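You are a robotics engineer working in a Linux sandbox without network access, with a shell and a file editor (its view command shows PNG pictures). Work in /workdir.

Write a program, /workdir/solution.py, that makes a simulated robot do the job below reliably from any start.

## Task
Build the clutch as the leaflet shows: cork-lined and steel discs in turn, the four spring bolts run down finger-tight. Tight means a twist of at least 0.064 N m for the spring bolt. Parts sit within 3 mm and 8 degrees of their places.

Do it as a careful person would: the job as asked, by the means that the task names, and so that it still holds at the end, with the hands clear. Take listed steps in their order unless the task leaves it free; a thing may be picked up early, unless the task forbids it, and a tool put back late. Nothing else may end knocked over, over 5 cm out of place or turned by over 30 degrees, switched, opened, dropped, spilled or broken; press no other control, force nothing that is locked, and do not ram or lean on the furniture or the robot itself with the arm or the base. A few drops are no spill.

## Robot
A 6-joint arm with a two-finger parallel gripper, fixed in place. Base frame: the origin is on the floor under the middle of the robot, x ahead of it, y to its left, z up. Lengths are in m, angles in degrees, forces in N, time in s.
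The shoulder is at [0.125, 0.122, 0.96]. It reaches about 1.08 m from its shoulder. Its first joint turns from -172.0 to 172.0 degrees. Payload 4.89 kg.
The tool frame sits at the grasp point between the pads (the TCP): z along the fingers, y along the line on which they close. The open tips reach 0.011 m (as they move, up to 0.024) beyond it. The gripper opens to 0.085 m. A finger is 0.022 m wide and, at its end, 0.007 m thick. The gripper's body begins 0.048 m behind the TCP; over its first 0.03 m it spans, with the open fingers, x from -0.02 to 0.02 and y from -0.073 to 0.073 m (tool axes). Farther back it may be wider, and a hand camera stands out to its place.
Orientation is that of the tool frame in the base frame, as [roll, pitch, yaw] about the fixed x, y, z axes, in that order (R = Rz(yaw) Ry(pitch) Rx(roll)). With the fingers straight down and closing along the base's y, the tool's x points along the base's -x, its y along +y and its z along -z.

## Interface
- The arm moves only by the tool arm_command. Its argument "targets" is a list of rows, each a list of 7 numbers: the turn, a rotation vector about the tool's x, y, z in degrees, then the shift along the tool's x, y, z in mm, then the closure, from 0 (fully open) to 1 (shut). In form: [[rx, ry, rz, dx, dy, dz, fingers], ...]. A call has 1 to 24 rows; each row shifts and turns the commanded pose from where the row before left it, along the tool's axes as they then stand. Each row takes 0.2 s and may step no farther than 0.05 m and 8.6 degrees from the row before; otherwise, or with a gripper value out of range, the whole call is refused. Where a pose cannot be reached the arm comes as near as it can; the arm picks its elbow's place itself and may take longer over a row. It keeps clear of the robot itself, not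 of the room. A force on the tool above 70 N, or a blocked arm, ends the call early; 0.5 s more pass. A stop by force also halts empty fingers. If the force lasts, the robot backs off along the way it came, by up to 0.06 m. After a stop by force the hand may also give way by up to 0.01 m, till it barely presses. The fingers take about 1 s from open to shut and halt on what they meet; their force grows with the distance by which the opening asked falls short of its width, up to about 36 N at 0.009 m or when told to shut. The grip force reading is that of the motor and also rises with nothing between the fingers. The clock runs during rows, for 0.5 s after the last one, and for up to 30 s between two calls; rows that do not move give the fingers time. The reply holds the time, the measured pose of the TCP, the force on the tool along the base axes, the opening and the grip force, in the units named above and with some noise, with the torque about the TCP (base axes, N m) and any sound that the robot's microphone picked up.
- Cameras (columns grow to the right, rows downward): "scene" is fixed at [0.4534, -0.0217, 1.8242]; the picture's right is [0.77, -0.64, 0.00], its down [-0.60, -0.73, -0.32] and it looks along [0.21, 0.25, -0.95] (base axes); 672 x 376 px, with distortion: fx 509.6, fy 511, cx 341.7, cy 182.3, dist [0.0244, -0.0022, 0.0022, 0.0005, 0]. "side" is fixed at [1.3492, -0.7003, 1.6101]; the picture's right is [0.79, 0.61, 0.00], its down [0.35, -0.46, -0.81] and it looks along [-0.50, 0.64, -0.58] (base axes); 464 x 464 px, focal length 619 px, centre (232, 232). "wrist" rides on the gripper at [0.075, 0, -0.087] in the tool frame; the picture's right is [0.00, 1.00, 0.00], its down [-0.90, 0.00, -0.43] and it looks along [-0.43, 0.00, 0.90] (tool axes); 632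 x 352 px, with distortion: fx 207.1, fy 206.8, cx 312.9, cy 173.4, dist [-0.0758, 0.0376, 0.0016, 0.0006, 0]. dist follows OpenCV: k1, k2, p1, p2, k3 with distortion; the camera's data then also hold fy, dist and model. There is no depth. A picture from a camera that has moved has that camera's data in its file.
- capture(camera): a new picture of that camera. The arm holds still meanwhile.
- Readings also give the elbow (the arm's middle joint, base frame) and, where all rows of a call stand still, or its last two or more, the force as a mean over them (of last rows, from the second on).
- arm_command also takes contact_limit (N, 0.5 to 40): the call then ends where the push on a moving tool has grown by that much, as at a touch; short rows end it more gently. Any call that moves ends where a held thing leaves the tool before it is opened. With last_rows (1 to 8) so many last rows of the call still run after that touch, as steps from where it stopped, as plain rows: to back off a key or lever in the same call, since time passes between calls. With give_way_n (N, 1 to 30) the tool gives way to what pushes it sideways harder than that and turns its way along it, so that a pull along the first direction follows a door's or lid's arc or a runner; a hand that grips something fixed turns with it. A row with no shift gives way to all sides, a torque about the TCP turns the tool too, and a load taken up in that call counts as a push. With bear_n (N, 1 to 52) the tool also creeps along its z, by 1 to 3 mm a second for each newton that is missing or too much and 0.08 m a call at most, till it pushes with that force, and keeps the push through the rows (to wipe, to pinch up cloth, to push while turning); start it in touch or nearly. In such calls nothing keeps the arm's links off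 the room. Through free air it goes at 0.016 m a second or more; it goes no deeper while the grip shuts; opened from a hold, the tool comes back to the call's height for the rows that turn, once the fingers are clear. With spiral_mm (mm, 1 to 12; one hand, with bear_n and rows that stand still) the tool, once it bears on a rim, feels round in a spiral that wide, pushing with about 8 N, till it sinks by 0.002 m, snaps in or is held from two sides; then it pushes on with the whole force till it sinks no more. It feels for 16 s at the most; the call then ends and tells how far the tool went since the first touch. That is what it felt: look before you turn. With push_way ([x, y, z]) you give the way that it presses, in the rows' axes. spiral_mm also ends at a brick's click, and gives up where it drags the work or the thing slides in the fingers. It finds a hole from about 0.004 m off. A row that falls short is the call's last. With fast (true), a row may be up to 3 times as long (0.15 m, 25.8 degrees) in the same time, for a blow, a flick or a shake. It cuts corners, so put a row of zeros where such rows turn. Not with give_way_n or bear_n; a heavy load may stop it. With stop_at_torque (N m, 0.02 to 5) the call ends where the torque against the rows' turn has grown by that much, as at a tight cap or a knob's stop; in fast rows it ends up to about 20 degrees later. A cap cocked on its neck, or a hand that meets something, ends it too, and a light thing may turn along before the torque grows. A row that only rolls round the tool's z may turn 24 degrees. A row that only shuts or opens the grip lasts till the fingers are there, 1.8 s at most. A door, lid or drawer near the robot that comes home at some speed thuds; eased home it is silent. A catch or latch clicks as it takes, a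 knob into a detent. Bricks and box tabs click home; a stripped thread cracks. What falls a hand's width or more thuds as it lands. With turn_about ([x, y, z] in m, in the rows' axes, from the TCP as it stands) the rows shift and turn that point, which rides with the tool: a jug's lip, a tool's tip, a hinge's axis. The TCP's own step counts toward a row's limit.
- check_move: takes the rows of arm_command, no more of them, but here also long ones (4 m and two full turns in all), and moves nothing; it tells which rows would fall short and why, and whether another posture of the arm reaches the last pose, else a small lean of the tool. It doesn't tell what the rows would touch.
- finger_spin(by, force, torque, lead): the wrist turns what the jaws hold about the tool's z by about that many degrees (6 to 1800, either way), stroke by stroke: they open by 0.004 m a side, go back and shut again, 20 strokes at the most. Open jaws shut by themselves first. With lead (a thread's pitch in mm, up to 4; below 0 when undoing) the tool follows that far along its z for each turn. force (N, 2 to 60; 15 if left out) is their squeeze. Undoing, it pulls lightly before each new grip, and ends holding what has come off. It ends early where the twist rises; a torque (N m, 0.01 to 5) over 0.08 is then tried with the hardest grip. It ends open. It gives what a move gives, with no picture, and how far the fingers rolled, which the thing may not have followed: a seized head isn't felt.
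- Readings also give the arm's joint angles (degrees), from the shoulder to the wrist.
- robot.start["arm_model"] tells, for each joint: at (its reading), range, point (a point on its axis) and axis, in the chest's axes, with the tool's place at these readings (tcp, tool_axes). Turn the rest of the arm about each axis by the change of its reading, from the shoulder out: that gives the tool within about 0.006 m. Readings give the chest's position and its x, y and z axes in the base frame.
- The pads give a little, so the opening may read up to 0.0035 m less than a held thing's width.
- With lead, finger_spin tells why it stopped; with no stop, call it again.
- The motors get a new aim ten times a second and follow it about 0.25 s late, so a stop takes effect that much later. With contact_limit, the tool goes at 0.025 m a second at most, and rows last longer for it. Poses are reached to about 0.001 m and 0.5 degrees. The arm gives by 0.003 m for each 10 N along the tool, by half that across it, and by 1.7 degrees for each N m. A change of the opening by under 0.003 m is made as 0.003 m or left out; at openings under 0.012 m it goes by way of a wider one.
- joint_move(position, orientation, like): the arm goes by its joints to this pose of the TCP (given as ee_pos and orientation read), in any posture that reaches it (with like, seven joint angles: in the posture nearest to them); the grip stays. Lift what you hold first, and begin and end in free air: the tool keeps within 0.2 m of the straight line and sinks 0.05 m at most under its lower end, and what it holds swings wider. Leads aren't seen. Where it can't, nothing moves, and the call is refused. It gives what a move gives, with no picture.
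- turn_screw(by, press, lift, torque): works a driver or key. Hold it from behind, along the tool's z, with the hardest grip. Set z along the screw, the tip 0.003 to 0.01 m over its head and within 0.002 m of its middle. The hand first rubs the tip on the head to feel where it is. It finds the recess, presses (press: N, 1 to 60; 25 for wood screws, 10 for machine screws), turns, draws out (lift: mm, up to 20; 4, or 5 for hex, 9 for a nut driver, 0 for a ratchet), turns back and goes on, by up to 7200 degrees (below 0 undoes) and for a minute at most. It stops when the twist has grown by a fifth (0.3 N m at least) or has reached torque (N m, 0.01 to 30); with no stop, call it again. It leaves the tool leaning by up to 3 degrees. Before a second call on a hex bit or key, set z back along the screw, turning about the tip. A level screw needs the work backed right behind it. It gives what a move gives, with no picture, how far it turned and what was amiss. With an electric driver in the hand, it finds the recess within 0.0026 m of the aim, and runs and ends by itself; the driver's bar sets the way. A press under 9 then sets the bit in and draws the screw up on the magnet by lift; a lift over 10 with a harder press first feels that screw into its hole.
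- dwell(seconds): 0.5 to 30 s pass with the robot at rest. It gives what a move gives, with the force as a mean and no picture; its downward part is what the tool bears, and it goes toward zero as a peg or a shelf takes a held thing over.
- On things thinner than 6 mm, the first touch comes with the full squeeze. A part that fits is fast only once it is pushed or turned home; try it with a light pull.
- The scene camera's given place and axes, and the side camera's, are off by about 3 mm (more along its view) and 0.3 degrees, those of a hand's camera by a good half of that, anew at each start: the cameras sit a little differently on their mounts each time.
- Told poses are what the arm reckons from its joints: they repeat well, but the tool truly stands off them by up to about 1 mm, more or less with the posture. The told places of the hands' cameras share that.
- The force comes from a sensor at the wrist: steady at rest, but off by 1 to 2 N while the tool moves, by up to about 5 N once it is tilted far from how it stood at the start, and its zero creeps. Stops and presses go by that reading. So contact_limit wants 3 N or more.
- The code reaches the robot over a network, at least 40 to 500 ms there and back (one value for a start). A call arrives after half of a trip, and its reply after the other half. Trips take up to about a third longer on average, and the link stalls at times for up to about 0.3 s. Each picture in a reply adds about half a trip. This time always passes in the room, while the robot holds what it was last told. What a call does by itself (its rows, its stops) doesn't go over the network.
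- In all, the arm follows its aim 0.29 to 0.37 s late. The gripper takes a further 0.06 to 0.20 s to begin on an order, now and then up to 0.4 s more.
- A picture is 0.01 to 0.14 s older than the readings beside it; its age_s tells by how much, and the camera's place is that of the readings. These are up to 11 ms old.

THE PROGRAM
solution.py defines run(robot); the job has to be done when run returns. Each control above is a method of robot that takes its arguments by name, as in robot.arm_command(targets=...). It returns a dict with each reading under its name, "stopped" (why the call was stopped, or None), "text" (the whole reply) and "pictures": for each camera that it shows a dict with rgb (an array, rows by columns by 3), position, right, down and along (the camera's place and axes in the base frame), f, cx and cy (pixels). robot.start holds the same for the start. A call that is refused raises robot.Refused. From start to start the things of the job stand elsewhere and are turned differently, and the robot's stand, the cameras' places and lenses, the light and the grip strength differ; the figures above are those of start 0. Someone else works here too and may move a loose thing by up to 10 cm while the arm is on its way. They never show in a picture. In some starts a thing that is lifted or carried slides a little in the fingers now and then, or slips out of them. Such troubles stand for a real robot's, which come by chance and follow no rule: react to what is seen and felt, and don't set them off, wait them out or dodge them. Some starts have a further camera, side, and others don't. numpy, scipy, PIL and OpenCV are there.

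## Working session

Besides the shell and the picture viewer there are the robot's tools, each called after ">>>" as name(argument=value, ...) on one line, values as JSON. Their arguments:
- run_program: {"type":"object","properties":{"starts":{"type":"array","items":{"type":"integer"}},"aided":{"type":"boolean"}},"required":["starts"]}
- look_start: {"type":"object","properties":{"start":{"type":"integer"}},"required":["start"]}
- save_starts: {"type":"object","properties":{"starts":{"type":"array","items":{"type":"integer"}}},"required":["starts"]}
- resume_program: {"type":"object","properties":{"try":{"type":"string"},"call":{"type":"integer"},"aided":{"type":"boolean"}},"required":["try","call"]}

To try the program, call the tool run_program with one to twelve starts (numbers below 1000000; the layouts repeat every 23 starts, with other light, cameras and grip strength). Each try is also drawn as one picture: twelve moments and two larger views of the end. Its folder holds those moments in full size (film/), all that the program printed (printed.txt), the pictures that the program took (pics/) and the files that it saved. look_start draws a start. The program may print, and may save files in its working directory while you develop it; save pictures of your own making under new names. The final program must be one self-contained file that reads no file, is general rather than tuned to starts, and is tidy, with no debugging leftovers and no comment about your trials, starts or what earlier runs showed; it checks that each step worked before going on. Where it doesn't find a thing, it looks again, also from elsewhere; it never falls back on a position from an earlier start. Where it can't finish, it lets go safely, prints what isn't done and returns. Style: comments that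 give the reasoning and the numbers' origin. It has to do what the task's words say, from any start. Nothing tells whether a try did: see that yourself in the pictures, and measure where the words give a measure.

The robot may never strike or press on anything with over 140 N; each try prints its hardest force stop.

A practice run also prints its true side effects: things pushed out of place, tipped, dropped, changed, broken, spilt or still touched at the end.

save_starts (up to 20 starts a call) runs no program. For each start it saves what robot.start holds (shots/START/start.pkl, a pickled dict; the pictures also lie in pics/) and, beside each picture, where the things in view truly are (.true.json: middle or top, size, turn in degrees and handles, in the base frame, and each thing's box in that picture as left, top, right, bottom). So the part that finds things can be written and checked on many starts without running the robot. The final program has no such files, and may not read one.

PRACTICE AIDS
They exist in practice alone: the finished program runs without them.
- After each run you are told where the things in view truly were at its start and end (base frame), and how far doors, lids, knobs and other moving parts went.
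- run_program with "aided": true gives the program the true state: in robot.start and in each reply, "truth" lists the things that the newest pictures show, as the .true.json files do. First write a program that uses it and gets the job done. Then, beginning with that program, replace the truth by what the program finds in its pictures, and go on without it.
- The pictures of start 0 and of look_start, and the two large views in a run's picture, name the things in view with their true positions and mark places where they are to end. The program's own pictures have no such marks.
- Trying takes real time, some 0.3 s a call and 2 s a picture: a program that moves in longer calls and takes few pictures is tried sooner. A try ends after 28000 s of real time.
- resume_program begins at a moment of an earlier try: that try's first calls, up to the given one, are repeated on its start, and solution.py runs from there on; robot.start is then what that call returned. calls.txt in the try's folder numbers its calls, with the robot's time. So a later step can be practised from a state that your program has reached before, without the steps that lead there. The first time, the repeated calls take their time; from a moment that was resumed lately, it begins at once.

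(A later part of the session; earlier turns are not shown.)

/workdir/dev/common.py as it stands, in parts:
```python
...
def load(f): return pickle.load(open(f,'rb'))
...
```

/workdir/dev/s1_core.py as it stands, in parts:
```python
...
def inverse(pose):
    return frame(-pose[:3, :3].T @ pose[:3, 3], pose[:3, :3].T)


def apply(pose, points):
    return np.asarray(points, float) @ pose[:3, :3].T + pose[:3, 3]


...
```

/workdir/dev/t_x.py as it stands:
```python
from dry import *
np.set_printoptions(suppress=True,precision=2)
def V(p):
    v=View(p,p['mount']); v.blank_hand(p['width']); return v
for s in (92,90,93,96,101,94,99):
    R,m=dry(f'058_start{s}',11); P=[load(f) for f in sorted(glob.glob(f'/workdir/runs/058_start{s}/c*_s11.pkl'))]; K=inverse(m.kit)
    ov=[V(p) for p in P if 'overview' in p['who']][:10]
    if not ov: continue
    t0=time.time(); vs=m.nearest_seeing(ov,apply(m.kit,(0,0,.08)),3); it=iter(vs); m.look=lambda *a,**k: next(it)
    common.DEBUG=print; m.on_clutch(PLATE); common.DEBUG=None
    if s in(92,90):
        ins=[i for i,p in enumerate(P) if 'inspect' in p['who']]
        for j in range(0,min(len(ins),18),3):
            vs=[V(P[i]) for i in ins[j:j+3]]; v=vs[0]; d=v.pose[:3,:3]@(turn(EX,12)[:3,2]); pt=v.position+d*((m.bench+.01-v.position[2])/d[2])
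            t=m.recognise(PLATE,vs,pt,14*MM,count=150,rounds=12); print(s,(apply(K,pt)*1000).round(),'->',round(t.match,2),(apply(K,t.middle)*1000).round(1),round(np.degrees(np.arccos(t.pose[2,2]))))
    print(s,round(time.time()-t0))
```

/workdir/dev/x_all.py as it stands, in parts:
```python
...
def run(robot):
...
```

```bash
cd /workdir/dev; cat s9_zfit.py s9_zrun.py; cat s5_parts.py
```

```text
# ---------------------------------------------------------------- fitting the small parts

TWIST = 0.11  # N m: finger-tight, and well over the 0.064 asked for in spite of the sensor's noise


class Fitter(DiscLayer):
    """Fits the push piece, the bearing, the plate, the springs and the bolts."""

    @staticmethod
    def turned_every_way(pose, part):
        return [pose @ turn(UP, yaw) for yaw in range(0, 360, part.period or 15)]

    def stands(self, part, near):
        """Frames in which the part can stand: with its stem in a hole of the block, or on the bare bench."""
        if not part.stem:
            return [level(spot) for spot in self.free_spots(part, near)[:4]]
        holes = apply(self.block, BLOCK_HOLES[[2, 1, 3] if part is BOLT else [4, 0]])
        return [level(hole - part.stem * UP) for hole in holes]

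    def confirm_stand(self, part, stand):
        """The stand as measured from above, or None if its hole is not there or not of the stem's size."""
        if not part.stem:
            return stand
        hole = apply(stand, (0, 0, part.stem))
        views = (self.look(hole, 0.15, self.toward_robot(hole), slant, leeway=180) for slant in (3, 15, 30))
        view = next(filter(None, views), None)  # at the end of its reach the arm can only look aslant
        if view is None:
            return None
        fits = [find_bore(view, hole, 5 * MM, radius=radius, rim=8 * MM) for radius in (2.75 * MM, 3.75 * MM)]
        (point, match), (_, other) = fits if part is BOLT else fits[::-1]
        if DEBUG: DEBUG('hole', np.round([match, other], 2))
        return level(point - part.stem * UP) if match > max(other, 0.8) else None

    def park(self, stand):
        """Stands the held part there and returns it; what will not stand there is laid on the bench."""
        part = self.held.part
        if stand is None or not self.insert(self.turned_every_way(stand, part), part.stem):
            self.put_down()
            return None
        self.let_go()
        self.loose.append(Thing(part, stand))
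        return self.loose[-1]

    def stand_up(self, thing):
        """Stands a lying part up; returns it if it stands. One that cannot be taken by its head is laid out first."""
        part, tried = thing.part, False
        for stand in self.stands(part, thing.middle):
            seats = self.turned_every_way(stand, part)
            grasp = self.roomiest(self.head_grasps(thing), thing, lambda tool: self.can_place(thing, tool, seats, part.stem))
            if grasp is not None:
                stand, tried = self.confirm_stand(part, stand), True
                if stand is not None:
                    return self.park(stand) if self.take(thing, *grasp) else None
        if tried:
            self.block = find_block(self.overview(), self.kit)[0]
        else:
            self.bring_out(thing)
        return None

    def sees_on(self, part, seat):
        """Whether two slanting pictures show the part on this seat."""
        middle, front = part.middle(seat), azimuth(-self.kit[:3, 1])
        self.arm.open_to(FULL_OPENING)
        views = [view for side in (-45, 45) if (view := self.look(middle, 0.16, front + side, 30, leeway=45))]
        if not views:
            return False
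        images = [part.images(view, self.kit) for view in views]
        pose, match = part.fit(views, images, level(seat[:3, 3], azimuth(seat[:3, 0])), np.eye(4), 2 * MM, 2.0, count=48, rounds=5)
        if DEBUG: DEBUG('sees', part.name, round(float(match), 2), round(sideways(pose, seat) * 1000, 1)); self.note(part)
        return match > 0.3 and sideways(pose, seat) < 2.5 * MM

    def after_slip(self, part, seat):
        """Tells whether a part that has slipped dropped onto its seat; if not, notes where to look for it first."""
        off = sideways(self.arm.pose @ self.held.pose, seat)
        self.recover()
        if off < 5 * MM and self.sees_on(part, seat):
            return True
        stayed = self.on_clutch(part) if off < 0.13 else None  # the hand goes on for some 7 cm before it stops
        self.loose.append(stayed or Thing(part, self.taken.pose))  # most often it drops back to where it was
        return False

    def bring_to(self, part, seat, depth):
        """Brings a part of this kind to its seat; tells whether the fingers now hold it there."""
        seats = self.turned_every_way(seat, part)
        thing = self.find(part)
        if thing.misses % 3 == 2:  # laid down anew, it may be easier to take
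            self.haul(thing)
            return False
        thing = thing if thing.upright else self.stand_up(thing)
        if thing is None:
            return False
        grasp = self.roomiest(self.head_grasps(thing), thing, lambda tool: self.can_place(thing, tool, seats, depth))
        if grasp is None:
            self.haul(thing)
        elif self.take(thing, *grasp):
            if self.insert(seats, depth):
                return True
            stands = (self.confirm_stand(part, stand) for stand in self.stands(part, thing.middle))
            self.park(next((stand for stand in stands if stand is not None), None))
        return False

    def fit(self, part, place, height, depth, finish=None):
        """Fits one part: sets it on at this height, going in by `depth`, and then has `finish` drive it home."""
        seat = self.kit @ shift(*place[:2], height)
        for _ in range(12):
            try:
                done = self.bring_to(part, seat, depth)
                if done:
                    self.let_go() if part is not BOLT else self.forget_load()
            except Lost:
                if DEBUG: DEBUG('LOST', self.arm.reply['time'], (apply(inverse(self.kit), self.arm.pose[:3, 3]) * 1000).round())
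                done = self.after_slip(part, seat)
            except Balked as trouble:
                if DEBUG: DEBUG('balked', trouble)
                done = False
                self.withdraw()
            home = (finish(seat) if finish else seat) if done else None
            if home is not None:
                self.fitted.append(Thing(part, home))
                self.wanted[part] -= 1
                if DEBUG: self.sees_on(part, home)
                return
        raise GiveUp(f"the {part.name} will not go into its place")

    def press_bearing(self, seat):
        """The bearing is a push fit: two fingertips astride the pin press it home, the arm's give setting the force."""
        arm, opening = self.arm, 14 * MM
        tools = [pads_at(self.kit @ level((0, 0, BEARING_SEAT + BEARING.length), yaw), opening) for yaw in range(0, 360, 90)]
        arm.open_to(opening)
        home = self.travel_above(self.by_ease(tools, opening, 0.0, []), 18 * MM, 5 * MM)
        above = moved(home, 18 * MM * UP)
        arm.settle(above, lambda pose: sideways(pose, home), 0.4 * MM)
        rest = arm.force[2]
        arm.line(moved(home, -3 * MM * UP), step=3 * MM, contact_limit=4)
        for _ in range(14):  # 2.5 mm more is some 7 N more; a push fit takes 45 N at most
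            short, force = (arm.pose - home)[2, 3], arm.force[2] - rest
            if force > (30 if short < 1.5 * MM else 46) or arm.send([moved(arm.aim, -2.5 * MM * UP)] * 2):
                break
        if DEBUG: DEBUG('pressed', round(short * 1000, 1), round(force))
        arm.line(moved(above, 0.015 * UP), step=8 * MM)
        if short > 2.5 * MM:
            raise GiveUp("the release bearing will not go home")
        return self.kit @ shift(z=BEARING_SEAT) if short > -3 * MM else None

    def head_height(self, over):
        """Feels with the shut fingertips how far the bolt under this tool pose stands above its seat."""
        arm = self.arm
        tight = pads_at(level((*over[:2, 3], self.bench + BOLT_SEAT + BOLT.length), azimuth(arm.aim[:3, 0])), 0)
        arm.line(moved(tight, 16 * MM * UP), step=8 * MM)
        arm.open_to(0)
        arm.line(moved(tight, -5 * MM * UP), step=1.5 * MM, contact_limit=4)
        proud = (arm.pose - tight)[2, 3]
        arm.line(moved(tight, 16 * MM * UP), step=8 * MM)
        return proud

    def run_down(self, seat):
        """Spins the bolt down till the twist rises, and feels whether its head is down as well."""
        arm, proud = self.arm, BOLT_START - BOLT_SEAT
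        tight = seat @ shift(z=-proud)
        tools = [pads_at(pose @ shift(z=BOLT.grip + 0.5 * MM), BOLT.width) for pose in self.turned_every_way(tight, BOLT)]
        tool = next(self.by_ease(tools, BOLT.width, 0.0), moved(arm.aim, -proud * UP))
        for _ in range(3):
            stops = 0
            for _ in range(6):
                if arm.width > BOLT.width + 3 * MM or arm.width < 5 * MM:
                    arm.open_to(BOLT.width + 8 * MM)
                    self.approach_head(moved(tool, proud * UP))
                reply = arm.read(self.robot.finger_spin(by=1800, torque=TWIST, lead=BOLT_PITCH / MM))
                arm.anchor()
                arm.closure = 1 - arm.width / FULL_OPENING
                proud = max(proud - BOLT_PITCH * reply["fingers rolled"] / 360, 0)
                stops += "twist" in (reply["stopped"] or "")
                if DEBUG: DEBUG(' spin', reply["fingers rolled"], round((arm.pose - tool)[2, 3] * 1000, 1), arm.width, reply["stopped"])
                if stops == 2:  # a second try at the same twist shows that the first stop was no passing jerk
                    break
            arm.line(moved(arm.aim, 0.016 * UP), step=8 * MM)
            proud = self.head_height(tool)
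            if DEBUG: DEBUG(' head', round(proud * 1000, 1))
            if proud < -3.5 * MM:
                return None
            if stops == 2 and proud < 2 * MM:
                return tight
        raise GiveUp("a spring bolt will not run down")

    def approach_head(self, tool):
        """Rolls the wrist back by the way that its range allows, and lowers the open fingers round the head."""
        arm = self.arm
        arm.glide(self.swing(arm.aim, moved(tool, (arm.aim - tool)[2, 3] * UP)) or [])
        arm.line(tool, step=3 * MM, contact_limit=5)


# ---------------------------------------------------------------- the job

def steps(fitter):
    """The leaflet's steps, each with its name. The bolts are run down crosswise."""
    plan = [(f"disc {index + 1} of the pack ({kind.name})", fitter.lay_disc, (index,)) for index, kind in enumerate(PACK)]
    plan += [("the push piece", fitter.fit, (PUSH_PIECE, (0, 0), PIECE_SEAT, PUSH_PIECE.stem)),
             ("the release bearing", fitter.fit, (BEARING, (0, 0), BEARING_SEAT + 7.5 * MM, 4 * MM, fitter.press_bearing)),
             ("the pressure plate", fitter.fit, (PLATE, (0, 0), PLATE_SEAT, POST_TOP - PLATE_SEAT))]
    plan += [(f"spring {n + 1}", fitter.fit, (SPRING, post, SPRING_SEAT, POST_TOP - SPRING_SEAT)) for n, post in enumerate(POSTS)]
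    plan += [(f"spring bolt {n + 1}", fitter.fit, (BOLT, post, BOLT_START, 3 * MM, fitter.run_down))
             for n, post in enumerate(POSTS[[0, 2, 1, 3]])]
    return plan


def run(robot):
    fitter = Fitter(robot)
    remaining = steps(fitter)
    try:
        fitter.survey()
        while remaining:
            _, step, arguments = remaining[0]
            step(*arguments)
            remaining.pop(0)
        print("The clutch is built and its four bolts are tight.")
    except (GiveUp, robot.Refused) as trouble:
        print(f"Stopped, because {trouble}. Not done: {', '.join(name for name, _, _ in remaining)}.")
    fitter.withdraw()


# ---------------------------------------------------------------- seeing the small parts

def edge_strength(view, image, points, tangents):
    """How clearly the image changes across the curves through these points: about 0 by chance, 0.7 at most."""
    pixels = view.project(points)
    along = view.project(points + tangents * MM) - pixels
    step = along[..., ::-1] * (1, -1) / (np.linalg.norm(along, axis=-1, keepdims=True) + 1e-9)
    contrast = np.linalg.norm(read_pixels(image, pixels - step) - read_pixels(image, pixels + step), axis=-1)
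    return np.nan_to_num(contrast / (contrast + 0.2) - 0.3)


class Part:
    """A turned part. `steps` are (from, to, radius) along its z, which points up once it is fitted; `marks` are
    further circles (x, y, z, radius) that show on it; the pads hold its last step down to z = `grip`. All in mm."""

    def __init__(self, name, colour, steps, grip, marks=(), coloured=None, period=None):
        self.name, self.colour, self.grip, self.period = name, colour, grip * MM, period
        self.steps = np.array(steps) * MM
        self.radius, self.length, self.width = self.steps[:, 2].max(), self.steps[-1, 1], 2 * self.steps[-1, 2]
        self.reversible, self.stem = len(steps) == 1, self.steps[0, 1] if len(steps) == 3 else 0.0
        self.berth = 11 * MM + self.radius / 3  # room to leave when carrying it, should it slide and tip a little
        rims = [(0, 0, z, r) for low, high, r in steps for z in (low, high)
                if not any(a <= z <= b and wider > r for a, b, wider in steps)]
        rings = [(np.array([x, y, z]) * MM, r * MM, circle(1, int(6 + 1.2 * min(r, 25)))) for x, y, z, r in [*rims, *marks]]
        self.rims = np.vstack([middle + r * around for middle, r, around in rings])
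        self.rim_tangents = np.cross(UP, np.vstack([around for _, _, around in rings]))
        self.stations = np.array([(z, r) for low, high, r in self.steps for z in np.arange(low + 1.5 * MM, high, 2 * MM)])
        self.surface = np.vstack([circle(r, 24, z) for low, high, r in self.steps for z in np.linspace(low, high, 4)])
        self.inside = np.vstack([circle(r * MM, 8, z * MM) for z, r in coloured] if coloured else
                                [circle(0.7 * r, 6, z, 7e3 * z) for z, r in self.stations])

    def rests(self):
        """Its frames on a level support: standing, then lying on each side of its convex outline, then upside down."""
        outline = np.array([(z, r) for low, high, r in self.steps for z in (low, high)])
        tilts = np.radians(np.arange(0, 180.1, 0.1))
        touching = np.argmin(np.outer(np.cos(tilts), outline[:, 0]) - np.outer(np.sin(tilts), outline[:, 1]), axis=1)
        sides = [k for k in np.flatnonzero(np.diff(touching)) if 10 < k < 1790
                 and np.linalg.norm(outline[touching[k]] - outline[touching[k + 1]]) > 5 * MM]
        poses = [turn(EY, tilt) @ shift(z=-self.length / 2) for tilt in (0, *np.degrees(tilts[sides]), 180)]
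        return [self.resting(pose) for pose in (poses[:2] if self.reversible else poses)]

    def resting(self, pose, height=0.0):
        return moved(pose, (height - apply(pose, self.surface)[:, 2].min()) * UP)

    def middle(self, pose):
        return apply(pose, (0, 0, self.length / 2))

    def solids(self, pose):
        return [Solid(pose @ shift(z=low), r, r, high - low, r) for low, high, r in self.steps]

    def hidden(self, points, eye):
        """Which points the part itself hides from the eye; both are given in the part's frame."""
        ray, hidden = eye - points, False
        nearest = -(points[..., :2] * ray[..., :2]).sum(-1) / ((ray[..., :2] ** 2).sum(-1) + 1e-12)
        for low, high, radius in self.steps + np.array([0.2, -0.2, -0.3]) * MM:
            ends = np.array([(z - points[..., 2]) / (ray[..., 2] + 1e-12) for z in (low, high)])
            at = np.clip(nearest, np.maximum(ends.min(axis=0), 0), ends.max(axis=0))
            hidden |= (ends.max(axis=0) > 0) & (np.linalg.norm((points + at[..., None] * ray)[..., :2], axis=-1) < radius)
        return hidden

    def images(self, view, kit):
        relative = wood_relative(view, kit)
        return relative * np.float32([0.7, 0.7, 1]), self.colour(*np.moveaxis(relative, -1, 0))

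    def evidence(self, poses, views, images):
        """For each pose, the edges found along its visible outlines, and its colour found inside them."""
        axes, origins, total = poses[:, :3, :3].transpose(0, 2, 1), poses[:, None, :3, 3], 0
        for view, (edges, colour) in zip(views, images):
            eye = (view.position - origins) @ poses[:, :3, :3]
            side = np.cross(UP, eye) / np.linalg.norm(np.cross(UP, eye), axis=-1, keepdims=True)
            flanks = [self.stations[:, :1] * UP + way * self.stations[:, 1:] * side for way in (-1, 1)]
            points = np.concatenate([np.broadcast_to(self.rims, (len(poses), *self.rims.shape)), *flanks], axis=1)
            tangents = np.vstack([self.rim_tangents, np.tile(UP, (2 * len(self.stations), 1))])
            shown = ~self.hidden(points, eye)
            strength = edge_strength(view, edges, origins + points @ axes, tangents @ axes)
            total = total + (strength * shown).sum(axis=1) / shown.sum(axis=1)
            total = total + 0.3 * np.nan_to_num(view.sample(origins + self.inside @ axes, colour)).mean(axis=1)
        return total / len(views)

    def fit(self, views, images, stand, rest, reach, yaw_spread=120.0, **effort):
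        """The best pose of the part resting that way within about `reach` of the level frame `stand`."""
        def poses(rows):
            return stand @ nudges(np.column_stack([rows[:, :2], np.zeros((len(rows), 3)), rows[:, 2]])) @ rest

        if self.period is None and abs(rest[2, 2]) > 0.99:
            yaw_spread = 0
        spread = np.array([reach / 2, reach / 2, np.radians(yaw_spread)])
        row, value = search(lambda rows: self.evidence(poses(rows), views, images), np.zeros(3), spread, **effort)
        return poses(row[None])[0], value

    def fit_propped(self, views, images, pose):
        """The best pose near this one at any slight slant, as when one side rests on something else."""
        def poses(rows):
            return frame(pose[:3, 3]) @ nudges(rows) @ frame(axes=pose[:3, :3])

        spread = np.array([4 * MM, 4 * MM, 4 * MM, 0.1, 0.1, 0.3])
        row, value = search(lambda rows: self.evidence(poses(rows), views, images), np.zeros(6), spread, count=300, rounds=16)
        return poses(row[None])[0], value


PUSH_PIECE = Part("push piece", grey, [(0, 15.5, 3.4), (15.5, 19.5, 11), (19.5, 30.5, 6)], grip=21)
BEARING = Part("release bearing", red, [(0, 9, 12)], grip=2.5, coloured=[(9, 9), (0, 9)],
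               marks=[(0, 0, z, r) for z in (0, 9) for r in (6, 7.6, 10.4)])
PLATE = Part("pressure plate", grey, [(0, 5, 57.7), (5, 20, 15.5)], grip=10, coloured=[(5, 20), (5, 40), (5, 52)],
             marks=[(x, y, 5, 5.4) for x, y, _ in POSTS / MM], period=90)
SPRING = Part("spring", green, [(0, 26, 8.3)], grip=14, marks=[(0, 0, z, 5.8) for z in (0, 26)])
BOLT = Part("spring bolt", gold, [(0, 16, 2.4), (16, 18, 9), (18, 27, 6)], grip=19.2)

# Heights of the parts' lower ends once they are fitted, from the sizes of what they rest on.
PIECE_SEAT = SHAFT_TOP - PUSH_PIECE.stem
BEARING_SEAT = PIECE_SEAT + PUSH_PIECE.steps[1, 1]
PLATE_SEAT = seat_height(len(PACK) - 1) + CORK.thickness / 2
SPRING_SEAT = PLATE_SEAT + PLATE.steps[0, 1]
BOLT_START, BOLT_SEAT, BOLT_PITCH = POST_TOP - 2.5 * MM, POST_TOP - 8 * MM, 1 * MM  # its thread takes 2.5 mm in

# The height at which each stays if it drops onto the clutch: on the pack, on the posts or on the plate.
CLUTCH_TOP = {PUSH_PIECE: PLATE_SEAT, BEARING: PLATE_SEAT, PLATE: POST_TOP, SPRING: SPRING_SEAT, BOLT: SPRING_SEAT}


def spots(views, images, patch, radius, count, allowed):
    """The `count` best allowed places of the patch at which the images show a spot of about that radius."""
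    layers, ring = [], np.round(circle((radius + 10 * MM) / patch.cell, 16)[:, :2]).astype(int)
    for view, image in zip(views, images):
        flat = view.sample(patch.points, image)
        known, total = (cv2.GaussianBlur(layer, (0, 0), 0.45 * radius / patch.cell)
                        for layer in (np.isfinite(flat).astype(np.float32), np.nan_to_num(flat)))
        near = cv2.GaussianBlur(np.nan_to_num(flat), (0, 0), 1.5)
        around = np.sort([np.roll(near, step, axis=(0, 1)) for step in ring], axis=0)[-5]
        layers.append(np.where(known > 0.6, total / (known + 1e-6) - around, np.nan))
    score, found = np.where(allowed, known_mean(layers, 1.0), -1), []
    for _ in range(count):
        row, column, value = peak(score)
        found.append((value, patch.point(row, column)))
        score[np.linalg.norm(patch.points - found[-1][1], axis=-1) < radius + 8 * MM] = -1
    return found


def bench_top(views, kit):
    """The stretch of wood round the kit, as a flat solid."""
    patch = Patch(kit, 0.7, 0.5, 4 * MM)
    wood = known_mean([view.sample(patch.points, wooden(*np.moveaxis(wood_relative(view, kit), -1, 0))) for view in views])
    ends = []
    for along, share in ((patch.x[0], wood[np.abs(patch.y[:, 0]) < 0.17].mean(axis=0)),
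                         (patch.y[:, 0], wood[:, np.abs(patch.x[0]) < 0.45].mean(axis=1))):
        runs = ndimage.label(share > 0.2)[0]
        ends.append(along[runs == runs[len(runs) // 2]][[0, -1]])
    return Solid(kit @ shift(*np.mean(ends, axis=1), -1), *np.diff(ends)[:, 0] / 2, 2)
```

```bash
cd /workdir/dev; cat s6_move.py s7_survey.py
```

```text
# ---------------------------------------------------------------- moving among the things

NO_LOAD = np.zeros((0, 4))


class Mover:
    """Plans the arm's ways round what is known to stand on the bench."""

    def __init__(self, robot):
        self.robot, self.arm = robot, Arm(robot)
        self.kinematics = self.arm.kinematics
        self.bench, self.mount = BENCH_GUESS, np.eye(4)
        self.load = NO_LOAD
        self.shunned = []  # joint angles at which a move has failed
        self.pedestal = Solid.cylinder(self.kinematics.shoulder * (1, 1, 0), 0.2, self.kinematics.shoulder[2] + 0.1)

    def solids(self):
        return []

    def room(self, poses, opening, solids, load=NO_LOAD):
        """The least distance of hand, load and arm from the solids and the bench; small spheres may go 6 mm lower.

        Poses out of reach have no room, nor have those at which the opened hand would come near the arm itself.
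        """
        spheres = []
        hand = np.vstack([hand_spheres(opening), load])
        for pose in poses:
            joints = self.kinematics.solve(pose, margin=2.0)
            if joints is None or any(np.abs(joints - other).max() < 6 for other in self.shunned):
                return -1.0
            links, wide = self.kinematics.link_spheres(joints), place_spheres(pose, OPEN_HAND)
            apart = np.linalg.norm(wide[:, None, :3] - links[:6, :3], axis=-1) - wide[:, 3:] - links[:6, 3]
            outside = self.pedestal.distance(np.vstack([wide, links[6:]])[:, :3]) - np.r_[wide[:, 3], [0] * 6]
            if min(apart.min(), outside.min()) < 0.025:
                return -1.0
            spheres += [place_spheres(pose, hand), links]
        spheres = np.vstack(spheres)
        heights = spheres[:, 2] - spheres[:, 3] + 6 * MM * (spheres[:, 3] < 5 * MM) - self.bench
        return min(clearance(spheres, solids), heights.min())

    def swing(self, start, end):
        """Poses along the way on which all joints turn evenly, which keeps them inside their ranges."""
        first, last = (self.kinematics.solve(pose, margin=0.0) for pose in (start, end))
        if first is None or last is None:
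            return None
        fine = [self.kinematics.pose(joints) for joints in np.linspace(first, last, 121)[1:-1]] + [end]
        steps = np.array([as_six(inverse(a) @ b) for a, b in zip([start] + fine, fine)])
        effort = np.cumsum(np.maximum(np.linalg.norm(steps[:, :3], axis=1) / 0.04,
                                      np.degrees(np.linalg.norm(steps[:, 3:], axis=1)) / 7.0))
        marks = np.searchsorted(effort, np.linspace(0, effort[-1], int(np.ceil(effort[-1])) + 1)[1:-1])
        return [fine[mark] for mark in marks] + [end]

    def raised(self, pose, height):
        """The pose lifted to that height, and drawn toward the robot where it is out of reach otherwise."""
        inward = -unit((pose[:3, 3] - self.kinematics.shoulder) * (1, 1, 0))
        for pull in (0, 0.02, 0.05, 0.1) if height > pose[2, 3] else ():
            lifted = moved(pose, (height - pose[2, 3]) * UP + pull * inward)
            if self.kinematics.solve(lifted) is not None:
                return lifted
        return pose

    def plan(self, start, goal, margin):
        """The lowest way that leaves the margin, or as much as its two ends do; None if every way collides."""
        def through(poses, step, turn_step):
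            poses = [start] + [pose for pose in poses if pose is not start and pose is not goal] + [goal]
            return [pose for a, b in zip(poses, poses[1:]) for pose in straight(a, b, step, turn_step)]

        def room_along(poses):
            return self.room(through(poses, 0.012, 6.0), opening, solids, self.load)

        solids, opening = self.solids(), self.arm.width
        ends = min(self.room([pose], opening, solids, self.load) for pose in (start, goal))
        enough, ways, lowest = min(margin, ends - 1 * MM), [(-1.0, None)], min(start[2, 3], goal[2, 3])
        for height in np.arange(lowest, max(lowest + 0.1, self.bench + 0.6), 0.03):
            first, last = (self.raised(pose, height) for pose in (start, goal))
            middle = self.swing(first, last)
            ways += [] if middle is None else [(room_along([first] + middle), [first] + middle)]
            if ways[-1][0] > enough:
                break
        room, way = max(ways, key=lambda entry: entry[0])
        if room < min(2 * MM, max(ends, -5 * MM) - 1 * MM):
            return None
        if len(self.load):  # what slips should not fall far
            low = self.sagged(way, lowest, solids, margin + 8 * MM)  # the arm cuts corners by about that much
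            way = low if room_along(low) > min(room, enough) - 1 * MM else way
        return through(way, 0.049, 8.5)

    def sagged(self, way, lowest, solids, margin):
        """The way let down till it just clears the solids, and any small part that someone may have moved."""
        solids, drops = solids + [Solid(frame((0, 0, self.bench)), 2, 2, 0.025)], []
        fine = way[:1] + [pose for a, b in zip(way, way[1:]) for pose in (a @ nudge(as_six(inverse(a) @ b) / 2), b)]
        for pose in fine:
            drop, most = 0.0, pose[2, 3] - lowest
            while drop < most and (spare := self.room([moved(pose, -drop * UP)], self.arm.width, solids, self.load) - margin) > 4 * MM:
                drop += spare
            drops.append(min(drop, most))
        drops = ndimage.minimum_filter1d(drops, 3, mode="nearest")[::2]
        drops = (drops + 0.04 * np.abs(np.subtract.outer(*[np.arange(len(way))] * 2))).min(axis=1)  # no steeper than 45 degrees
        return [moved(pose, -drop * UP) for pose, drop in zip(way, drops)]

    def get_free(self):
        """A straight move can end with the elbow stretched or a joint near its stop. No way can be planned from
        there, so the arm first takes the shortest step that leads to a workable pose with room round the hand."""
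        arm = self.arm
        if self.room([arm.aim], arm.width, []) > -1:
            return
        sizes, solids = np.linspace(0.2, 1, 300), self.solids()
        poses = arm.aim @ nudges(arm.random.normal(size=(300, 6)) * np.outer(sizes, [0.02] * 3 + [0.1] * 3))
        rooms = np.array([self.room([pose], arm.width, solids, self.load) for pose in poses])
        if DEBUG: DEBUG('get free', arm.joints, rooms.max())
        if rooms.max() > 0:
            arm.line(poses[np.argmax(np.minimum(rooms, 0.02) - 0.02 * sizes)], step=8 * MM, contact_limit=8)

    def travel(self, goal, margin=25 * MM):
        for _ in range(2):
            self.get_free()
            way = self.plan(self.arm.aim, goal, margin)
            if way is None:
                break
            stopped = self.arm.glide(way + [goal])
            self.check_grip()
            if not stopped and np.linalg.norm((self.arm.pose - goal)[:3, 3]) < 5 * MM:
                return
            self.arm.anchor()
        joints = self.kinematics.solve(goal, margin=0.0)
        if DEBUG: DEBUG('BALKED', way is None, joints, self.arm.joints)
        self.shunned += [] if joints is None or np.abs(joints - self.arm.joints).max() < 7 else [joints]
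        raise Balked("the arm finds no way to a pose that it needs")

    def check_grip(self):
        if self.arm.holding and self.arm.width < 1 * MM:
            raise Lost

    def by_ease(self, poses, opening, margin=10 * MM, solids=None, load=NO_LOAD):
        """The poses that leave the margin, first those that the joints reach with least turning."""
        solids = self.solids() if solids is None else solids
        reachable = [(pose, joints) for pose in poses if (joints := self.kinematics.solve(pose)) is not None]
        reachable.sort(key=lambda entry: np.linalg.norm((entry[1] - self.arm.joints) * (1, 1, 1, 1, 1, 0.5)))
        return (pose for pose, _ in reachable if self.room([pose], opening, solids, load) > margin)

    def travel_above(self, poses, height, margin):
        """Goes to that height above the first of these poses to which there is a way, and returns that pose."""
        self.get_free()
        within_reach = (pose for pose in poses if self.plan(self.arm.aim, moved(pose, height * UP), margin) is not None)
        for pose in itertools.islice(within_reach, 2):
            with contextlib.suppress(Balked):
                self.travel(moved(pose, height * UP), margin)
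                return pose
        raise Balked("the hand has no room where it is needed")

    def capture(self, camera="wrist", with_hand=False):
        picture = self.robot.capture(camera=camera)["pictures"][camera]
        if camera != "wrist":
            return View(picture)
        view = View(picture, self.mount)
        if not with_hand:
            view.blank_hand(self.arm.width)
        return view

    def look(self, target, distance, yaw, slant=15.0, leeway=30.0):
        """A picture of the target from about that side, or None where the hand has no room for it."""
        for farther, aside in itertools.product((0, 0.04, 0.08), np.linspace(0, leeway, 4)):
            poses = [camera_pose(target, distance + farther, yaw + side, slant) for side in (-aside, aside)]
            with contextlib.suppress(Balked):
                self.travel_above(self.by_ease(poses, self.arm.width, 20 * MM, load=self.load), 0, 25 * MM)
                return self.capture()
        return None


def camera_pose(target, distance, yaw, slant):
    """The tool pose at which the camera sees the target from the side `yaw`, `slant` degrees off the plumb line.

    The fingers fill the picture's lower half, so the target is put 12 degrees above its middle.
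    """
    back = np.cos(np.radians(slant)) * UP + np.sin(np.radians(slant)) * heading(yaw)
    return frame_zx(target + distance * back, -back, heading(yaw - 90)) @ turn(EX, -12) @ inverse(CAMERA_IN_TOOL)


# ---------------------------------------------------------------- finding out where everything stands

class Thing:
    """A loose part, where it was last seen."""

    def __init__(self, part, pose, match=1.0):
        self.part, self.pose, self.match = part, pose, match
        self.misses = 0  # how often the fingers have failed to take it as it lies

    @property
    def middle(self):
        return self.part.middle(self.pose)

    @property
    def upright(self):
        return self.pose[2, 2] > np.cos(np.radians(12))


class Surveyor(Mover):
    """Finds the kit, what stands round it and the loose parts, and calibrates the hand's camera."""

    def __init__(self, robot):
        super().__init__(robot)
        self.kit = self.leaflet = self.rack = self.block = self.top = None
        self.racked = set(range(-4, 5))
        self.wanted = {PLATE: 1, BEARING: 1, SPRING: 4, BOLT: 4, PUSH_PIECE: 1}  # the plainest to see come first
        self.loose, self.fitted, self.first_views = [], [], []

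    def basket(self):
        foot = self.kit[:3, 3]
        return [Solid.cylinder(foot, GEAR_RADIUS, GEAR_TOP), Solid.cylinder(foot, BASKET_RADIUS, SHAFT_TOP),
                Solid.cylinder(foot, BASKET_RADIUS, BASKET_TOP, 36.5 * MM), *self.posts()]

    def posts(self):
        return [Solid.cylinder(apply(self.kit, post * (1, 1, 0)), 5 * MM, POST_TOP) for post in POSTS]

    def surroundings(self):
        """What stands up from the bench and the base, but for the basket."""
        solids = [Solid(leaflet_sheet(self.leaflet) @ shift(y=0.1, z=-0.015), LEAFLET_HALF, 0.1, LEAFLET_LENGTH + 0.015),
                  Solid(self.rack, *RACK_HALF, RACK_TOP)]
        solids += [Solid.cylinder(apply(self.kit, corner), 7.5 * MM, BASE_TOP + 5 * MM) for corner in BASE_SCREWS]
        solids += [Solid(self.rack @ shift(slot * RACK_PITCH - 4 * MM, 0, RACK_CENTRE) @ turn(EY, 90), *[64 * MM] * 2, 8 * MM, 64 * MM)
                   for slot in self.racked]
        return solids + ([] if self.block is None else [Solid(self.block, *BLOCK_HALF, BLOCK_TOP)])

    def solids(self, but=None):
        if self.rack is None:  # nothing is known yet but that the leaflet is the tallest thing on the bench
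            return [Solid(frame((0, 0, self.bench)), 2, 2, 0.265)]
        parts = [solid for thing in self.loose + self.fitted if thing is not but for solid in thing.part.solids(thing.pose)]
        return [Solid(self.kit, *BASE_HALF, BASE_TOP), *([] if but == self.basket else self.basket()), *self.surroundings(), *parts]

    def toward_robot(self, point):
        return azimuth(self.kinematics.shoulder - point)

    def find_kit(self):
        """Looks for the blue base from afar, with the arm swung aside where it hides it, and confirms it from above."""
        self.arm.open_to(FULL_OPENING)
        self.arm.line(self.raised(self.arm.aim, self.bench + 0.36))
        home = self.arm.joints
        for aside in (0, 40, -40, 80, -80):
            if aside:
                with contextlib.suppress(Balked):
                    self.travel(self.kinematics.pose(home + (aside, 0, 0, 0, 0, 0)))
            views = [self.capture(camera) for camera in self.robot.start["pictures"]]
            guesses = sorted((found for view in views for found in base_candidates(view, self.bench)), key=lambda f: -f[0])
            for _, guess in guesses[:3]:
                above = self.look(guess[:3, 3], 0.45, self.toward_robot(guess[:3, 3]), leeway=90)
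                for _, kit in base_candidates(above, self.bench) if above else []:
                    if np.linalg.norm(kit[:3, 3] - guess[:3, 3]) < 0.06:
                        faces_robot = (kit[:3, 3] - self.kinematics.shoulder) @ kit[:3, 1] > 0
                        self.kit = kit if faces_robot else kit @ turn(UP, 180)
                        return views, above
        raise GiveUp("the clutch basket is nowhere to be seen")

    def find_fixtures(self, distant, above):
        """Finds the leaflet, which the arm has to keep clear of, and the rack; more pictures are added till both show."""
        distant, views = distant + [self.capture("scene")], [above]
        for along, sides in ((0, (-90, 90)), (-0.2, (-135, 60)), (0.2, (135, -60))):
            target, ahead = apply(self.kit, (along, 0.1, 0)), azimuth(self.kit[:3, 1])
            views += [view for side in sides if (view := self.look(target, 0.45, ahead + side, leeway=60))]
            (leaflet, paper), (rack, wood) = find_leaflet(distant + views, self.kit), find_rack(views, self.kit)
            if paper > 0.2 and wood > 0.03:
                self.leaflet, self.rack = leaflet, rack
                return
        raise GiveUp("the leaflet or the rack of discs is not to be made out")

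    def calibrate(self):
        """Views from all round fix the camera's mount across the tool; near, far and slanting ones fix it along it."""
        for aside in (0, 20, -20):
            views, front = [], azimuth(-self.kit[:3, 1]) + aside
            for distance, side, slant in [(0.17, 90, 12), (0.16, 135, 15), (0.17, 45, 40), (0.25, 0, 12), (0.16, 0, 0),
                                          (0.17, -45, 40), (0.17, -90, 12), (0.16, -135, 15)]:
                view = self.look(apply(self.kit, (0, 0, POST_TOP)), distance, front + side, slant)
                match, kit = (0, None) if view is None else match_posts(view, self.kit)
                if match > 0.6:
                    views.append(view)
                    self.kit = kit
            mount, kit, error = calibrate(views, self.kit) if len(views) >= 4 else (None, None, np.inf)
            if error < 0.6:
                self.mount, self.kit = mount, kit
                self.bench = self.leaflet[2, 3] = self.rack[2, 3] = kit[2, 3]
                return
        raise GiveUp("the four posts of the hub are not to be made out")

    def survey(self):
        self.find_fixtures(*self.find_kit())
        self.calibrate()
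        for aside in (0, 60, -60):
            self.first_views += self.overview(aside)
            self.block, match = find_block(self.first_views, self.kit)
            if match > 0.35:
                self.top = bench_top(self.first_views, self.kit)
                self.take_stock(self.first_views)
                return
        raise GiveUp("the block with the holes is not to be made out")

    def overview(self, aside=0.0):
        """Pictures of the bench from so near that a bolt is some 15 pixels across.

        A renewed search, from aside, takes in the far corners beside the leaflet too, where only what has rolled gets to.
        """
        front, along = azimuth(-self.kit[:3, 1]) + aside, np.arange(-0.36, 0.37, 0.18)
        places = [(u, -0.1, 12) for u in along] + [(u, 0.12, 20) for u in along[::-1]]
        places += [(u, v, 40) for u in (-0.36, 0.33) for v in (0.28, 0.38) if aside]
        views = [self.look(apply(self.kit, (u, v, 0)), 0.27, front, slant, leeway=120) for u, v, slant in places]
        return [view for view in views if view is not None]

    def supports(self, part, point):
        """The heights of what may carry a part near this point."""
        if np.linalg.norm((point - self.kit[:3, 3])[:2]) < BASKET_RADIUS:
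            return [self.bench + CLUTCH_TOP[part]]
        tops = [Solid(self.kit, *BASE_HALF, BASE_TOP), Solid(self.block, *BLOCK_HALF, BLOCK_TOP), Solid(self.rack, *RACK_HALF, RACK_TOP)]
        outside = [top.distance(np.array([*point[:2], self.bench + top.height])) for top in tops]
        return [self.bench] + [self.bench + top.height for top, out in zip(tops, outside) if out < 6 * MM]

    def recognise(self, part, views, point, reach, **effort):
        """The best fit of the part near the point, of all the ways in which it can rest there."""
        images, rests = [part.images(view, self.kit) for view in views], part.rests()
        ways = [(level((*point[:2], height)), rest) for height in self.supports(part, point) for rest in rests]
        ways += [(level(hole - part.stem * UP), rests[0]) for hole in apply(self.block, BLOCK_HOLES)
                 if part.stem and np.linalg.norm((hole - point)[:2]) < reach]
        fits = [part.fit(views, images, *way, reach, **effort) for way in ways]
        if part is PLATE and max(match for _, match in fits) < 0.45:  # wide as it is, it may lie partly on something else
            fits += [part.fit_propped(views, images, pose) for pose, _ in fits if pose[2, 2] > 0.99]
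        return Thing(part, *max(fits, key=lambda fit: fit[1]))

    @staticmethod
    def nearest_seeing(views, point, count):
        seeing = [view for view in views if np.isfinite(view.sample(point)).all()]
        return sorted(seeing, key=lambda view: np.linalg.norm(view.position - point))[:count]

    def take_stock(self, views, far=False):
        """Finds the parts that are still wanted: spots of their colour, confirmed by their outline."""
        views = [view.without(self.basket() + self.surroundings()) for view in views]
        self.loose = []
        for part, count in self.wanted.items():
            patch = Patch(self.kit @ shift(0, 0.12 * far, min(part.length / 2, 12 * MM)), 0.55, 0.28 + 0.12 * far, 2 * MM)
            allowed, tried = self.top.distance(patch.points) < -5 * MM, []
            found = spots(views, [part.images(view, self.kit)[1] for view in views], patch, part.radius, count + 4, allowed)
            for strength, point in found if count else []:
                if strength > 0.1 and all(np.linalg.norm((point - thing.middle)[:2]) > 15 * MM for thing in self.loose + tried):
                    seeing = self.nearest_seeing(views, point, 3)
                    tried += [self.recognise(part, seeing, point, 12 * MM, count=72, rounds=8)] if seeing else []
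            tried.sort(key=lambda thing: -thing.match)
            for thing in tried:
                apart = all(np.linalg.norm(thing.middle - other.middle) > 12 * MM for other in self.loose)
                if thing.match > 0.2 and apart and sum(other.part is part for other in self.loose) < count:
                    self.loose.append(thing)
            if DEBUG: DEBUG(part.name, [(round(float(t.match), 2), *(apply(inverse(self.kit), t.middle) * 1000).round().astype(int).tolist(), round(np.degrees(np.arccos(np.clip(t.pose[2, 2], -1, 1))))) for t in tried])
            views = [view.without([solid for thing in self.loose if thing.part is part for solid in part.solids(thing.pose)])
                     for view in views]
```

```bash
cd /workdir/dev; sed -i 's/next(it)/next(it,None)/; s/for s in (92,90,93,96,101,94,99)/for s in (93,96,101,94,99)/' t_x.py; timeout 550 python3 t_x.py 2>&1 | tail -30; grep -h -A1 DROP ../runs/058_start*/printed.txt | head -60
```

```text
on clutch pressure plate 0.47 [16.5  7.1 93.7] 1.0
93 2
on clutch pressure plate 0.25 [ 0.5 -3.3 71.7] 0.94
96 6
on clutch pressure plate 0.46 [17.9  9.9 93.7] 1.0
101 2
on clutch pressure plate 0.48 [18.8  2.  92.9] 1.0
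94 4
```

```bash
cd /workdir/dev; cat step.sh; ls ../runs | tail -15; for s in 90 91 92 93 94 95 96 97 98 99 101; do echo == $s; grep -h -A1 DROP ../runs/058_start$s/*.log | cut -c1-150 | tail -4; done 2>&1 | head -80
```

```text
#!/bin/bash
# step.sh run_startN from [to]
awk -v a=$2 -v b=${3:-$2} '/^==/{s=$2} s!="" && s>=a && s<=b' /workdir/runs/$1/out.txt | sed -E 's/stopped in row [0-9]+: //; s/the force on the tool changed by as much as was asked/TOUCH/; s/; the commanded pose (now lies on the row.s line, as far along as the tool got|is now the measured one)//; s/the twist at the wrist rose to the torque asked for/TIGHT/; s/array//g; s/ +/ /g' | cut -c1-${4:-170}
057_start87
057_start88
057_start89
058_start100
058_start101
058_start90
058_start91
058_start92
058_start93
058_start94
058_start95
058_start96
058_start97
058_start98
058_start99
== 90
== 91
== 92
== 93
== 94
== 95
== 96
== 97
== 98
== 99
== 101
```

```bash
cd /workdir/dev; for s in 90 91 92 93 94 95 96 97 98 99 101; do echo == $s; grep -h -A1 DROP ../runs/058_start$s/out.txt | cut -c1-130 | tail -2; done 2>&1 | head -80; cat x_base.py x_all.py
```

```text
== 90
DROP pressure plate [-12.  10. 131.]
  now []
== 91
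== 92
DROP pressure plate [ -0.  -0. 122.]
  now []
== 93
DROP pressure plate [ 17.   4. 123.]
  now []
== 94
DROP pressure plate [ 18.   2. 131.]
  now [([19.0, 2.0, 93.0], 0)]
== 95
== 96
DROP pressure plate [ 16.   8. 131.]
  now []
== 97
DROP pressure plate [ 18.   1. 130.]
  now [([19.0, 2.0, 93.0], 0)]
== 98
DROP pressure plate [  0.  -0. 131.]
  now [([-23.0, 10.0, 93.0], 0)]
== 99
DROP spring bolt [ 67.  -4. 106.]
  now []
== 101
DROP pressure plate [ 16.   6. 130.]
  now []


import pickle, inspect, os
class Log:
    def __init__(s, robot):
        s.r = robot; s.start = robot.start; s.Refused = robot.Refused; s.n = 0; s.tag = ''; s.truth = robot.start.get('truth', []); s.last = robot.start; s.now = robot.start['time']; s.at = -1
    def capture(s, camera):
        r = s.r.capture(camera=camera); s.n += 1; s.at = s.now; s.truth = [dict(t, tilt=min(t['tilt'], 180 - t['tilt']), flipped=t['tilt'] > 90) for t in r.get('truth', [])]
        names = [f.function for f in inspect.stack()[1:7] if f.function not in ('capture', '<listcomp>', '<genexpr>')]
        p = dict(r['pictures'][camera]); p['truth'] = s.truth; p['who'] = names; p['tag'] = s.tag; p['width'] = s.last['grip_width']
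        p['ee'] = (s.last['ee_pos'], s.last['orientation']); p['camera'] = camera
        if getattr(s, 'job', None) is not None: p['mount'] = s.job.mount; p['kit'] = s.job.kit; p['extra'] = s.__dict__.get('extra'); p['fix'] = {k: getattr(s.job, k, None) for k in ('rack', 'block', 'leaflet')}
        pickle.dump(p, open(f'c{s.n:03d}_{s.tag}.pkl', 'wb'))
        return r
    def __getattr__(s, k):
        f = getattr(s.r, k)
        def g(**a):
            r = f(**a); s.last = r; s.now = r['time']
            open('calls.log', 'a').write(f"{r['time']:.1f} {s.tag} {k} {({x: y for x, y in a.items() if x != 'targets'})} rows {len(a.get('targets', []))} | " + r['text'].replace('\n', '; ') + '\n')
            return r
        return g
def restore(robot, d, cls):
    import glob
    L=Log(robot); m=L.job=cls(L); p=pickle.load(open(sorted(glob.glob(f'/workdir/runs/{d}/c*.pkl'))[-1],'rb'))
    m.kit=p['kit']; m.mount=p['mount']; m.bench=m.kit[2,3]; m.__dict__.update(p['fix'])
    m.top=Solid(m.kit@shift(-.116,.15,-1),.584,.345,2)
    if robot.start['grip_force']>20: m.arm.closure=1.0
    np.set_printoptions(suppress=True,precision=2)
    return L,m,m.arm
def truths(L,m,*names):
    return [(t['name'][:5],(apply(inverse(m.kit),t['centre'])*1000).round(1).tolist(),t['tilt'],round(t['yaw']-azimuth(m.kit[:3,0]))) for t in L.truth if any(n in t['name'] for n in names)]
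def save_state(L,m,n):
    parts={k:v for k,v in globals().items() if isinstance(v,(Part,DiscKind))}; nm={v:k for k,v in parts.items()}
    S={k:v for k,v in m.__dict__.items() if k in('kit','mount','bench','rack','block','leaflet','racked')}
    S['top']=(m.top.pose,*m.top.half,m.top.height); S['wanted']={nm[p]:c for p,c in m.wanted.items()}
    for k in ('loose','fitted'): S[k]=[(nm[t.part],t.pose,t.match) for t in getattr(m,k)]
    if hasattr(m,'first'): S['first']=m.first
    S['n']=n; S['time']=L.now; S['closure']=m.arm.closure; S['aim']=m.arm.aim; S['ee']=L.last['ee_pos']
    pickle.dump(S,open(f'state{n}.pkl','wb')); open('states.txt','a').write(f'{n} {L.now}\n')
def begin(robot,cls):
    import glob
    L=Log(robot); m=L.job=cls(L); np.set_printoptions(suppress=True,precision=2)
    if robot.start['time']<1:
        L.tag='find'; m.survey(); return L,m,m.arm,0
    for f in [STATE] if STATE else sorted(glob.glob('/workdir/runs/*/state[0-9]*.pkl'))[::-1]:
        S=pickle.load(open(f,'rb'))
        if STATE: S['aim']=m.arm.aim; S['closure']=m.arm.closure; break
        if abs(S['time']-robot.start['time'])<.3 and np.abs(np.subtract(S['ee'],robot.start.get('ee_pos',S['ee']))).max()<.001: break
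    else: raise SystemExit('no state')
    d=os.path.dirname(f); first=S.pop('first',d)
    m.first_views=[]; m.first=first
    for g in sorted(glob.glob(first+'/c*_find.pkl')):
        p=pickle.load(open(g,'rb'))
        if 'overview' in p['who']: V=View(p,p['mount']); V.blank_hand(p['width']); m.first_views.append(V)
    G=globals(); m.top=Solid(*S.pop('top')); m.wanted={G[k]:c for k,c in S.pop('wanted').items()}
    for k in ('loose','fitted'): setattr(m,k,[Thing(G[p],q,r) for p,q,r in S.pop(k)])
    m.arm.closure=S.pop('closure'); m.arm.aim=S.pop('aim'); m.__dict__.update(S)
    return L,m,m.arm,S['n']

class X(Fitter):
    def note(m,tag):
        L=m.robot
        if not L.truth: return
        K=inverse(m.kit)
        def show(t): return (apply(K,t['centre'])*1000).round(1),t['tilt'],round(t['yaw']-azimuth(m.kit[:3,0]))
        if tag=='hold':
            if L.at!=L.now: m.capture()
            P=m.arm.pose@m.held.pose; mid=m.held.part.middle(P); t=[t for t in L.truth if m.held.part.name in t['name']]
            if t:
                t=min(t,key=lambda t:np.linalg.norm(t['centre']-mid)); DEBUG('   T',(m.arm.pose[:3,:3].T@(t['centre']-mid)*1000).round(1),t['tilt'],'model tilt',round(tilt_of(P)))
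        else:
            t=[t for t in L.truth if (tag.name if tag else m.kind.name) in t['name'] and np.hypot(*apply(K,t['centre'])[:2])<.06]
            if t: DEBUG('   T',*([*show(max(t,key=lambda t:t['centre'][2]))] if not tag else [show(x)[:2] for x in t]))
STATE=None
ONLY=None
def run(robot):
    global DEBUG
    import traceback,time
    out=open('out.txt','w',buffering=1); DEBUG=lambda *a: print(*a,file=out)
    np.set_printoptions(suppress=True,precision=2)
    try:
        L,m,a,first=begin(robot,X)
        for n,(name,step,args) in enumerate(steps(m)):
            if n<first or (ONLY and n>=first+ONLY): continue
            save_state(L,m,n); L.tag=f's{n}'; DEBUG('==',n,name,L.n,round(L.now),round(time.process_time()))
            if n<9: m.kind=PACK[n]
            step(*args)
        m.look(apply(m.kit,(0,0,.08)),.17,azimuth(-m.kit[:3,1]),40); DEBUG('DONE',round(L.now),round(time.process_time()))
    except Exception as e: DEBUG('END',repr(e),'' if isinstance(e,GiveUp) else traceback.format_exc()[-900:])
```

```bash
cd /workdir/dev; python3 - <<'E'
from dry import *
import glob,pickle
for s in (96,):
    P=[load(f) for f in sorted(glob.glob(f'/workdir/runs/058_start{s}/c*_s11.pkl'))]
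    for i,p in enumerate(P):
        t=[t for t in p['truth'] if 'plate' in t['name']]
        if t: print(i,p['who'][:2],(apply(inverse(p['kit']),t[0]['centre'])*1000).round(),t[0]['tilt'],t[0]['flipped'])
E
./step.sh 058_start96 11 11 | head -20
```

```text
== 11 the pressure plate 115 964 80
inspect pressure plate [0.69 0.63 0.62] [210.1 62.1 10. ] 1.0
take pressure plate there 0.49 None width 31.0 0.032 err [ 0.2 -0.1 -0.8 0. 0. 1.4]
DROP pressure plate [ 16. 8. 131.]
 now []
LOST 997.0 [ 16. 7. 186.]
inspect pressure plate [-0.08 -0.14 -0.16] [297.4 89.2 10. ] 1.0
inspect pressure plate [-0.1 -0.06 -0.09] [231. 28.3 14.6] -0.94
pressure plate [(0.06, -490, -196, 10, 180), (0.06, 44, 25, 18, 180), (0.06, 26, -195, 10, 180), (0.06, -22, -197, 10, 180), (0.0, -357, -101, 15, 160)]
release bearing []
spring [(0.59, 271, -60, 13, 0), (0.59, 238, -105, 13, 0), (0.57, -146, -118, 13, 0), (0.52, 335, 210, 13, 0), (0.4, 348, 217, 8, 90)]
spring bolt [(0.44, 194, -175, 10, 108), (0.43, 425, -146, 10, 108), (0.41, 4, -139, 10, 108), (0.4, 207, -58, 10, 108)]
push piece []
pressure plate [(0.13, -524, -27, 15, 160), (0.11, 427, -199, 15, 160), (0.11, -540, -193, 15, 160), (0.1, 51, 31, 15, 160), (0.04, -480, 29, 15, 160)]
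release bearing []
spring [(0.58, 335, 211, 13, 0), (0.57, 271, -60, 13, 0), (0.56, 238, -104, 13, 0), (0.56, 238, -104, 13, 0), (0.52, -147, -118, 13, 0)]
spring bolt [(0.5, 422, -147, 14, 180), (0.5, 422, -147, 14, 180), (0.47, 194, -174, 10, 108), (0.44, 208, -58, 10, 108), (0.44, 4, -139, 10, 108)]
push piece []
pressure plate [(0.15, -412, -220, 10, 0), (0.05, 35, 64, 10, 0), (-0.0, 17, 96, 10, 0), (-0.0, 92, -10, 15, 160), (-0.07, 146, -60, 15, 160)]
release bearing []
```

```bash
cd /workdir/dev; ls ../runs/058_start96/film | tail -4; cat show.py
```

```text
08_742s.png
09_871s.png
10_997s.png
11_1141s.png
import sys,pickle,cv2,numpy as np
def load(f): return pickle.load(open(f,'rb'))
if __name__=='__main__':
    out=sys.argv[1]; sc=float(sys.argv[2]); cols=int(sys.argv[3]); ims=[]
    for f in sys.argv[4:]:
        crop=None
        if ':' in f: f,c=f.split(':'); crop=list(map(int,c.split(',')))
        im=load(f)['rgb'][:,:,::-1] if f.endswith('pkl') else cv2.imread(f)
        if crop: im=im[crop[1]:crop[3],crop[0]:crop[2]]
        im=cv2.resize(im,None,fx=sc,fy=sc,interpolation=cv2.INTER_CUBIC if sc>1 else cv2.INTER_AREA)
        cv2.putText(im,f.split('/')[-1],(3,14),0,0.5,(0,255,255),1); ims.append(im)
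    h=max(i.shape[0] for i in ims); w=max(i.shape[1] for i in ims)
    ims=[cv2.copyMakeBorder(i,0,h-i.shape[0],0,w-i.shape[1],0) for i in ims]
    while len(ims)%cols: ims.append(ims[0]*0)
    cv2.imwrite(out,np.vstack([np.hstack(ims[i:i+cols]) for i in range(0,len(ims),cols)]))
```

```bash
cd /workdir/dev; python3 - <<'E'
from dry import *
import subprocess
F=sorted(glob.glob(f'/workdir/runs/058_start96/c*_s11.pkl'))
ov=[f for f in F if 'overview' in load(f)['who']][:10]
subprocess.run(['python3','show.py','/tmp/a.png','1','2',ov[2],ov[7]])
E
```

```text
(no output)
```

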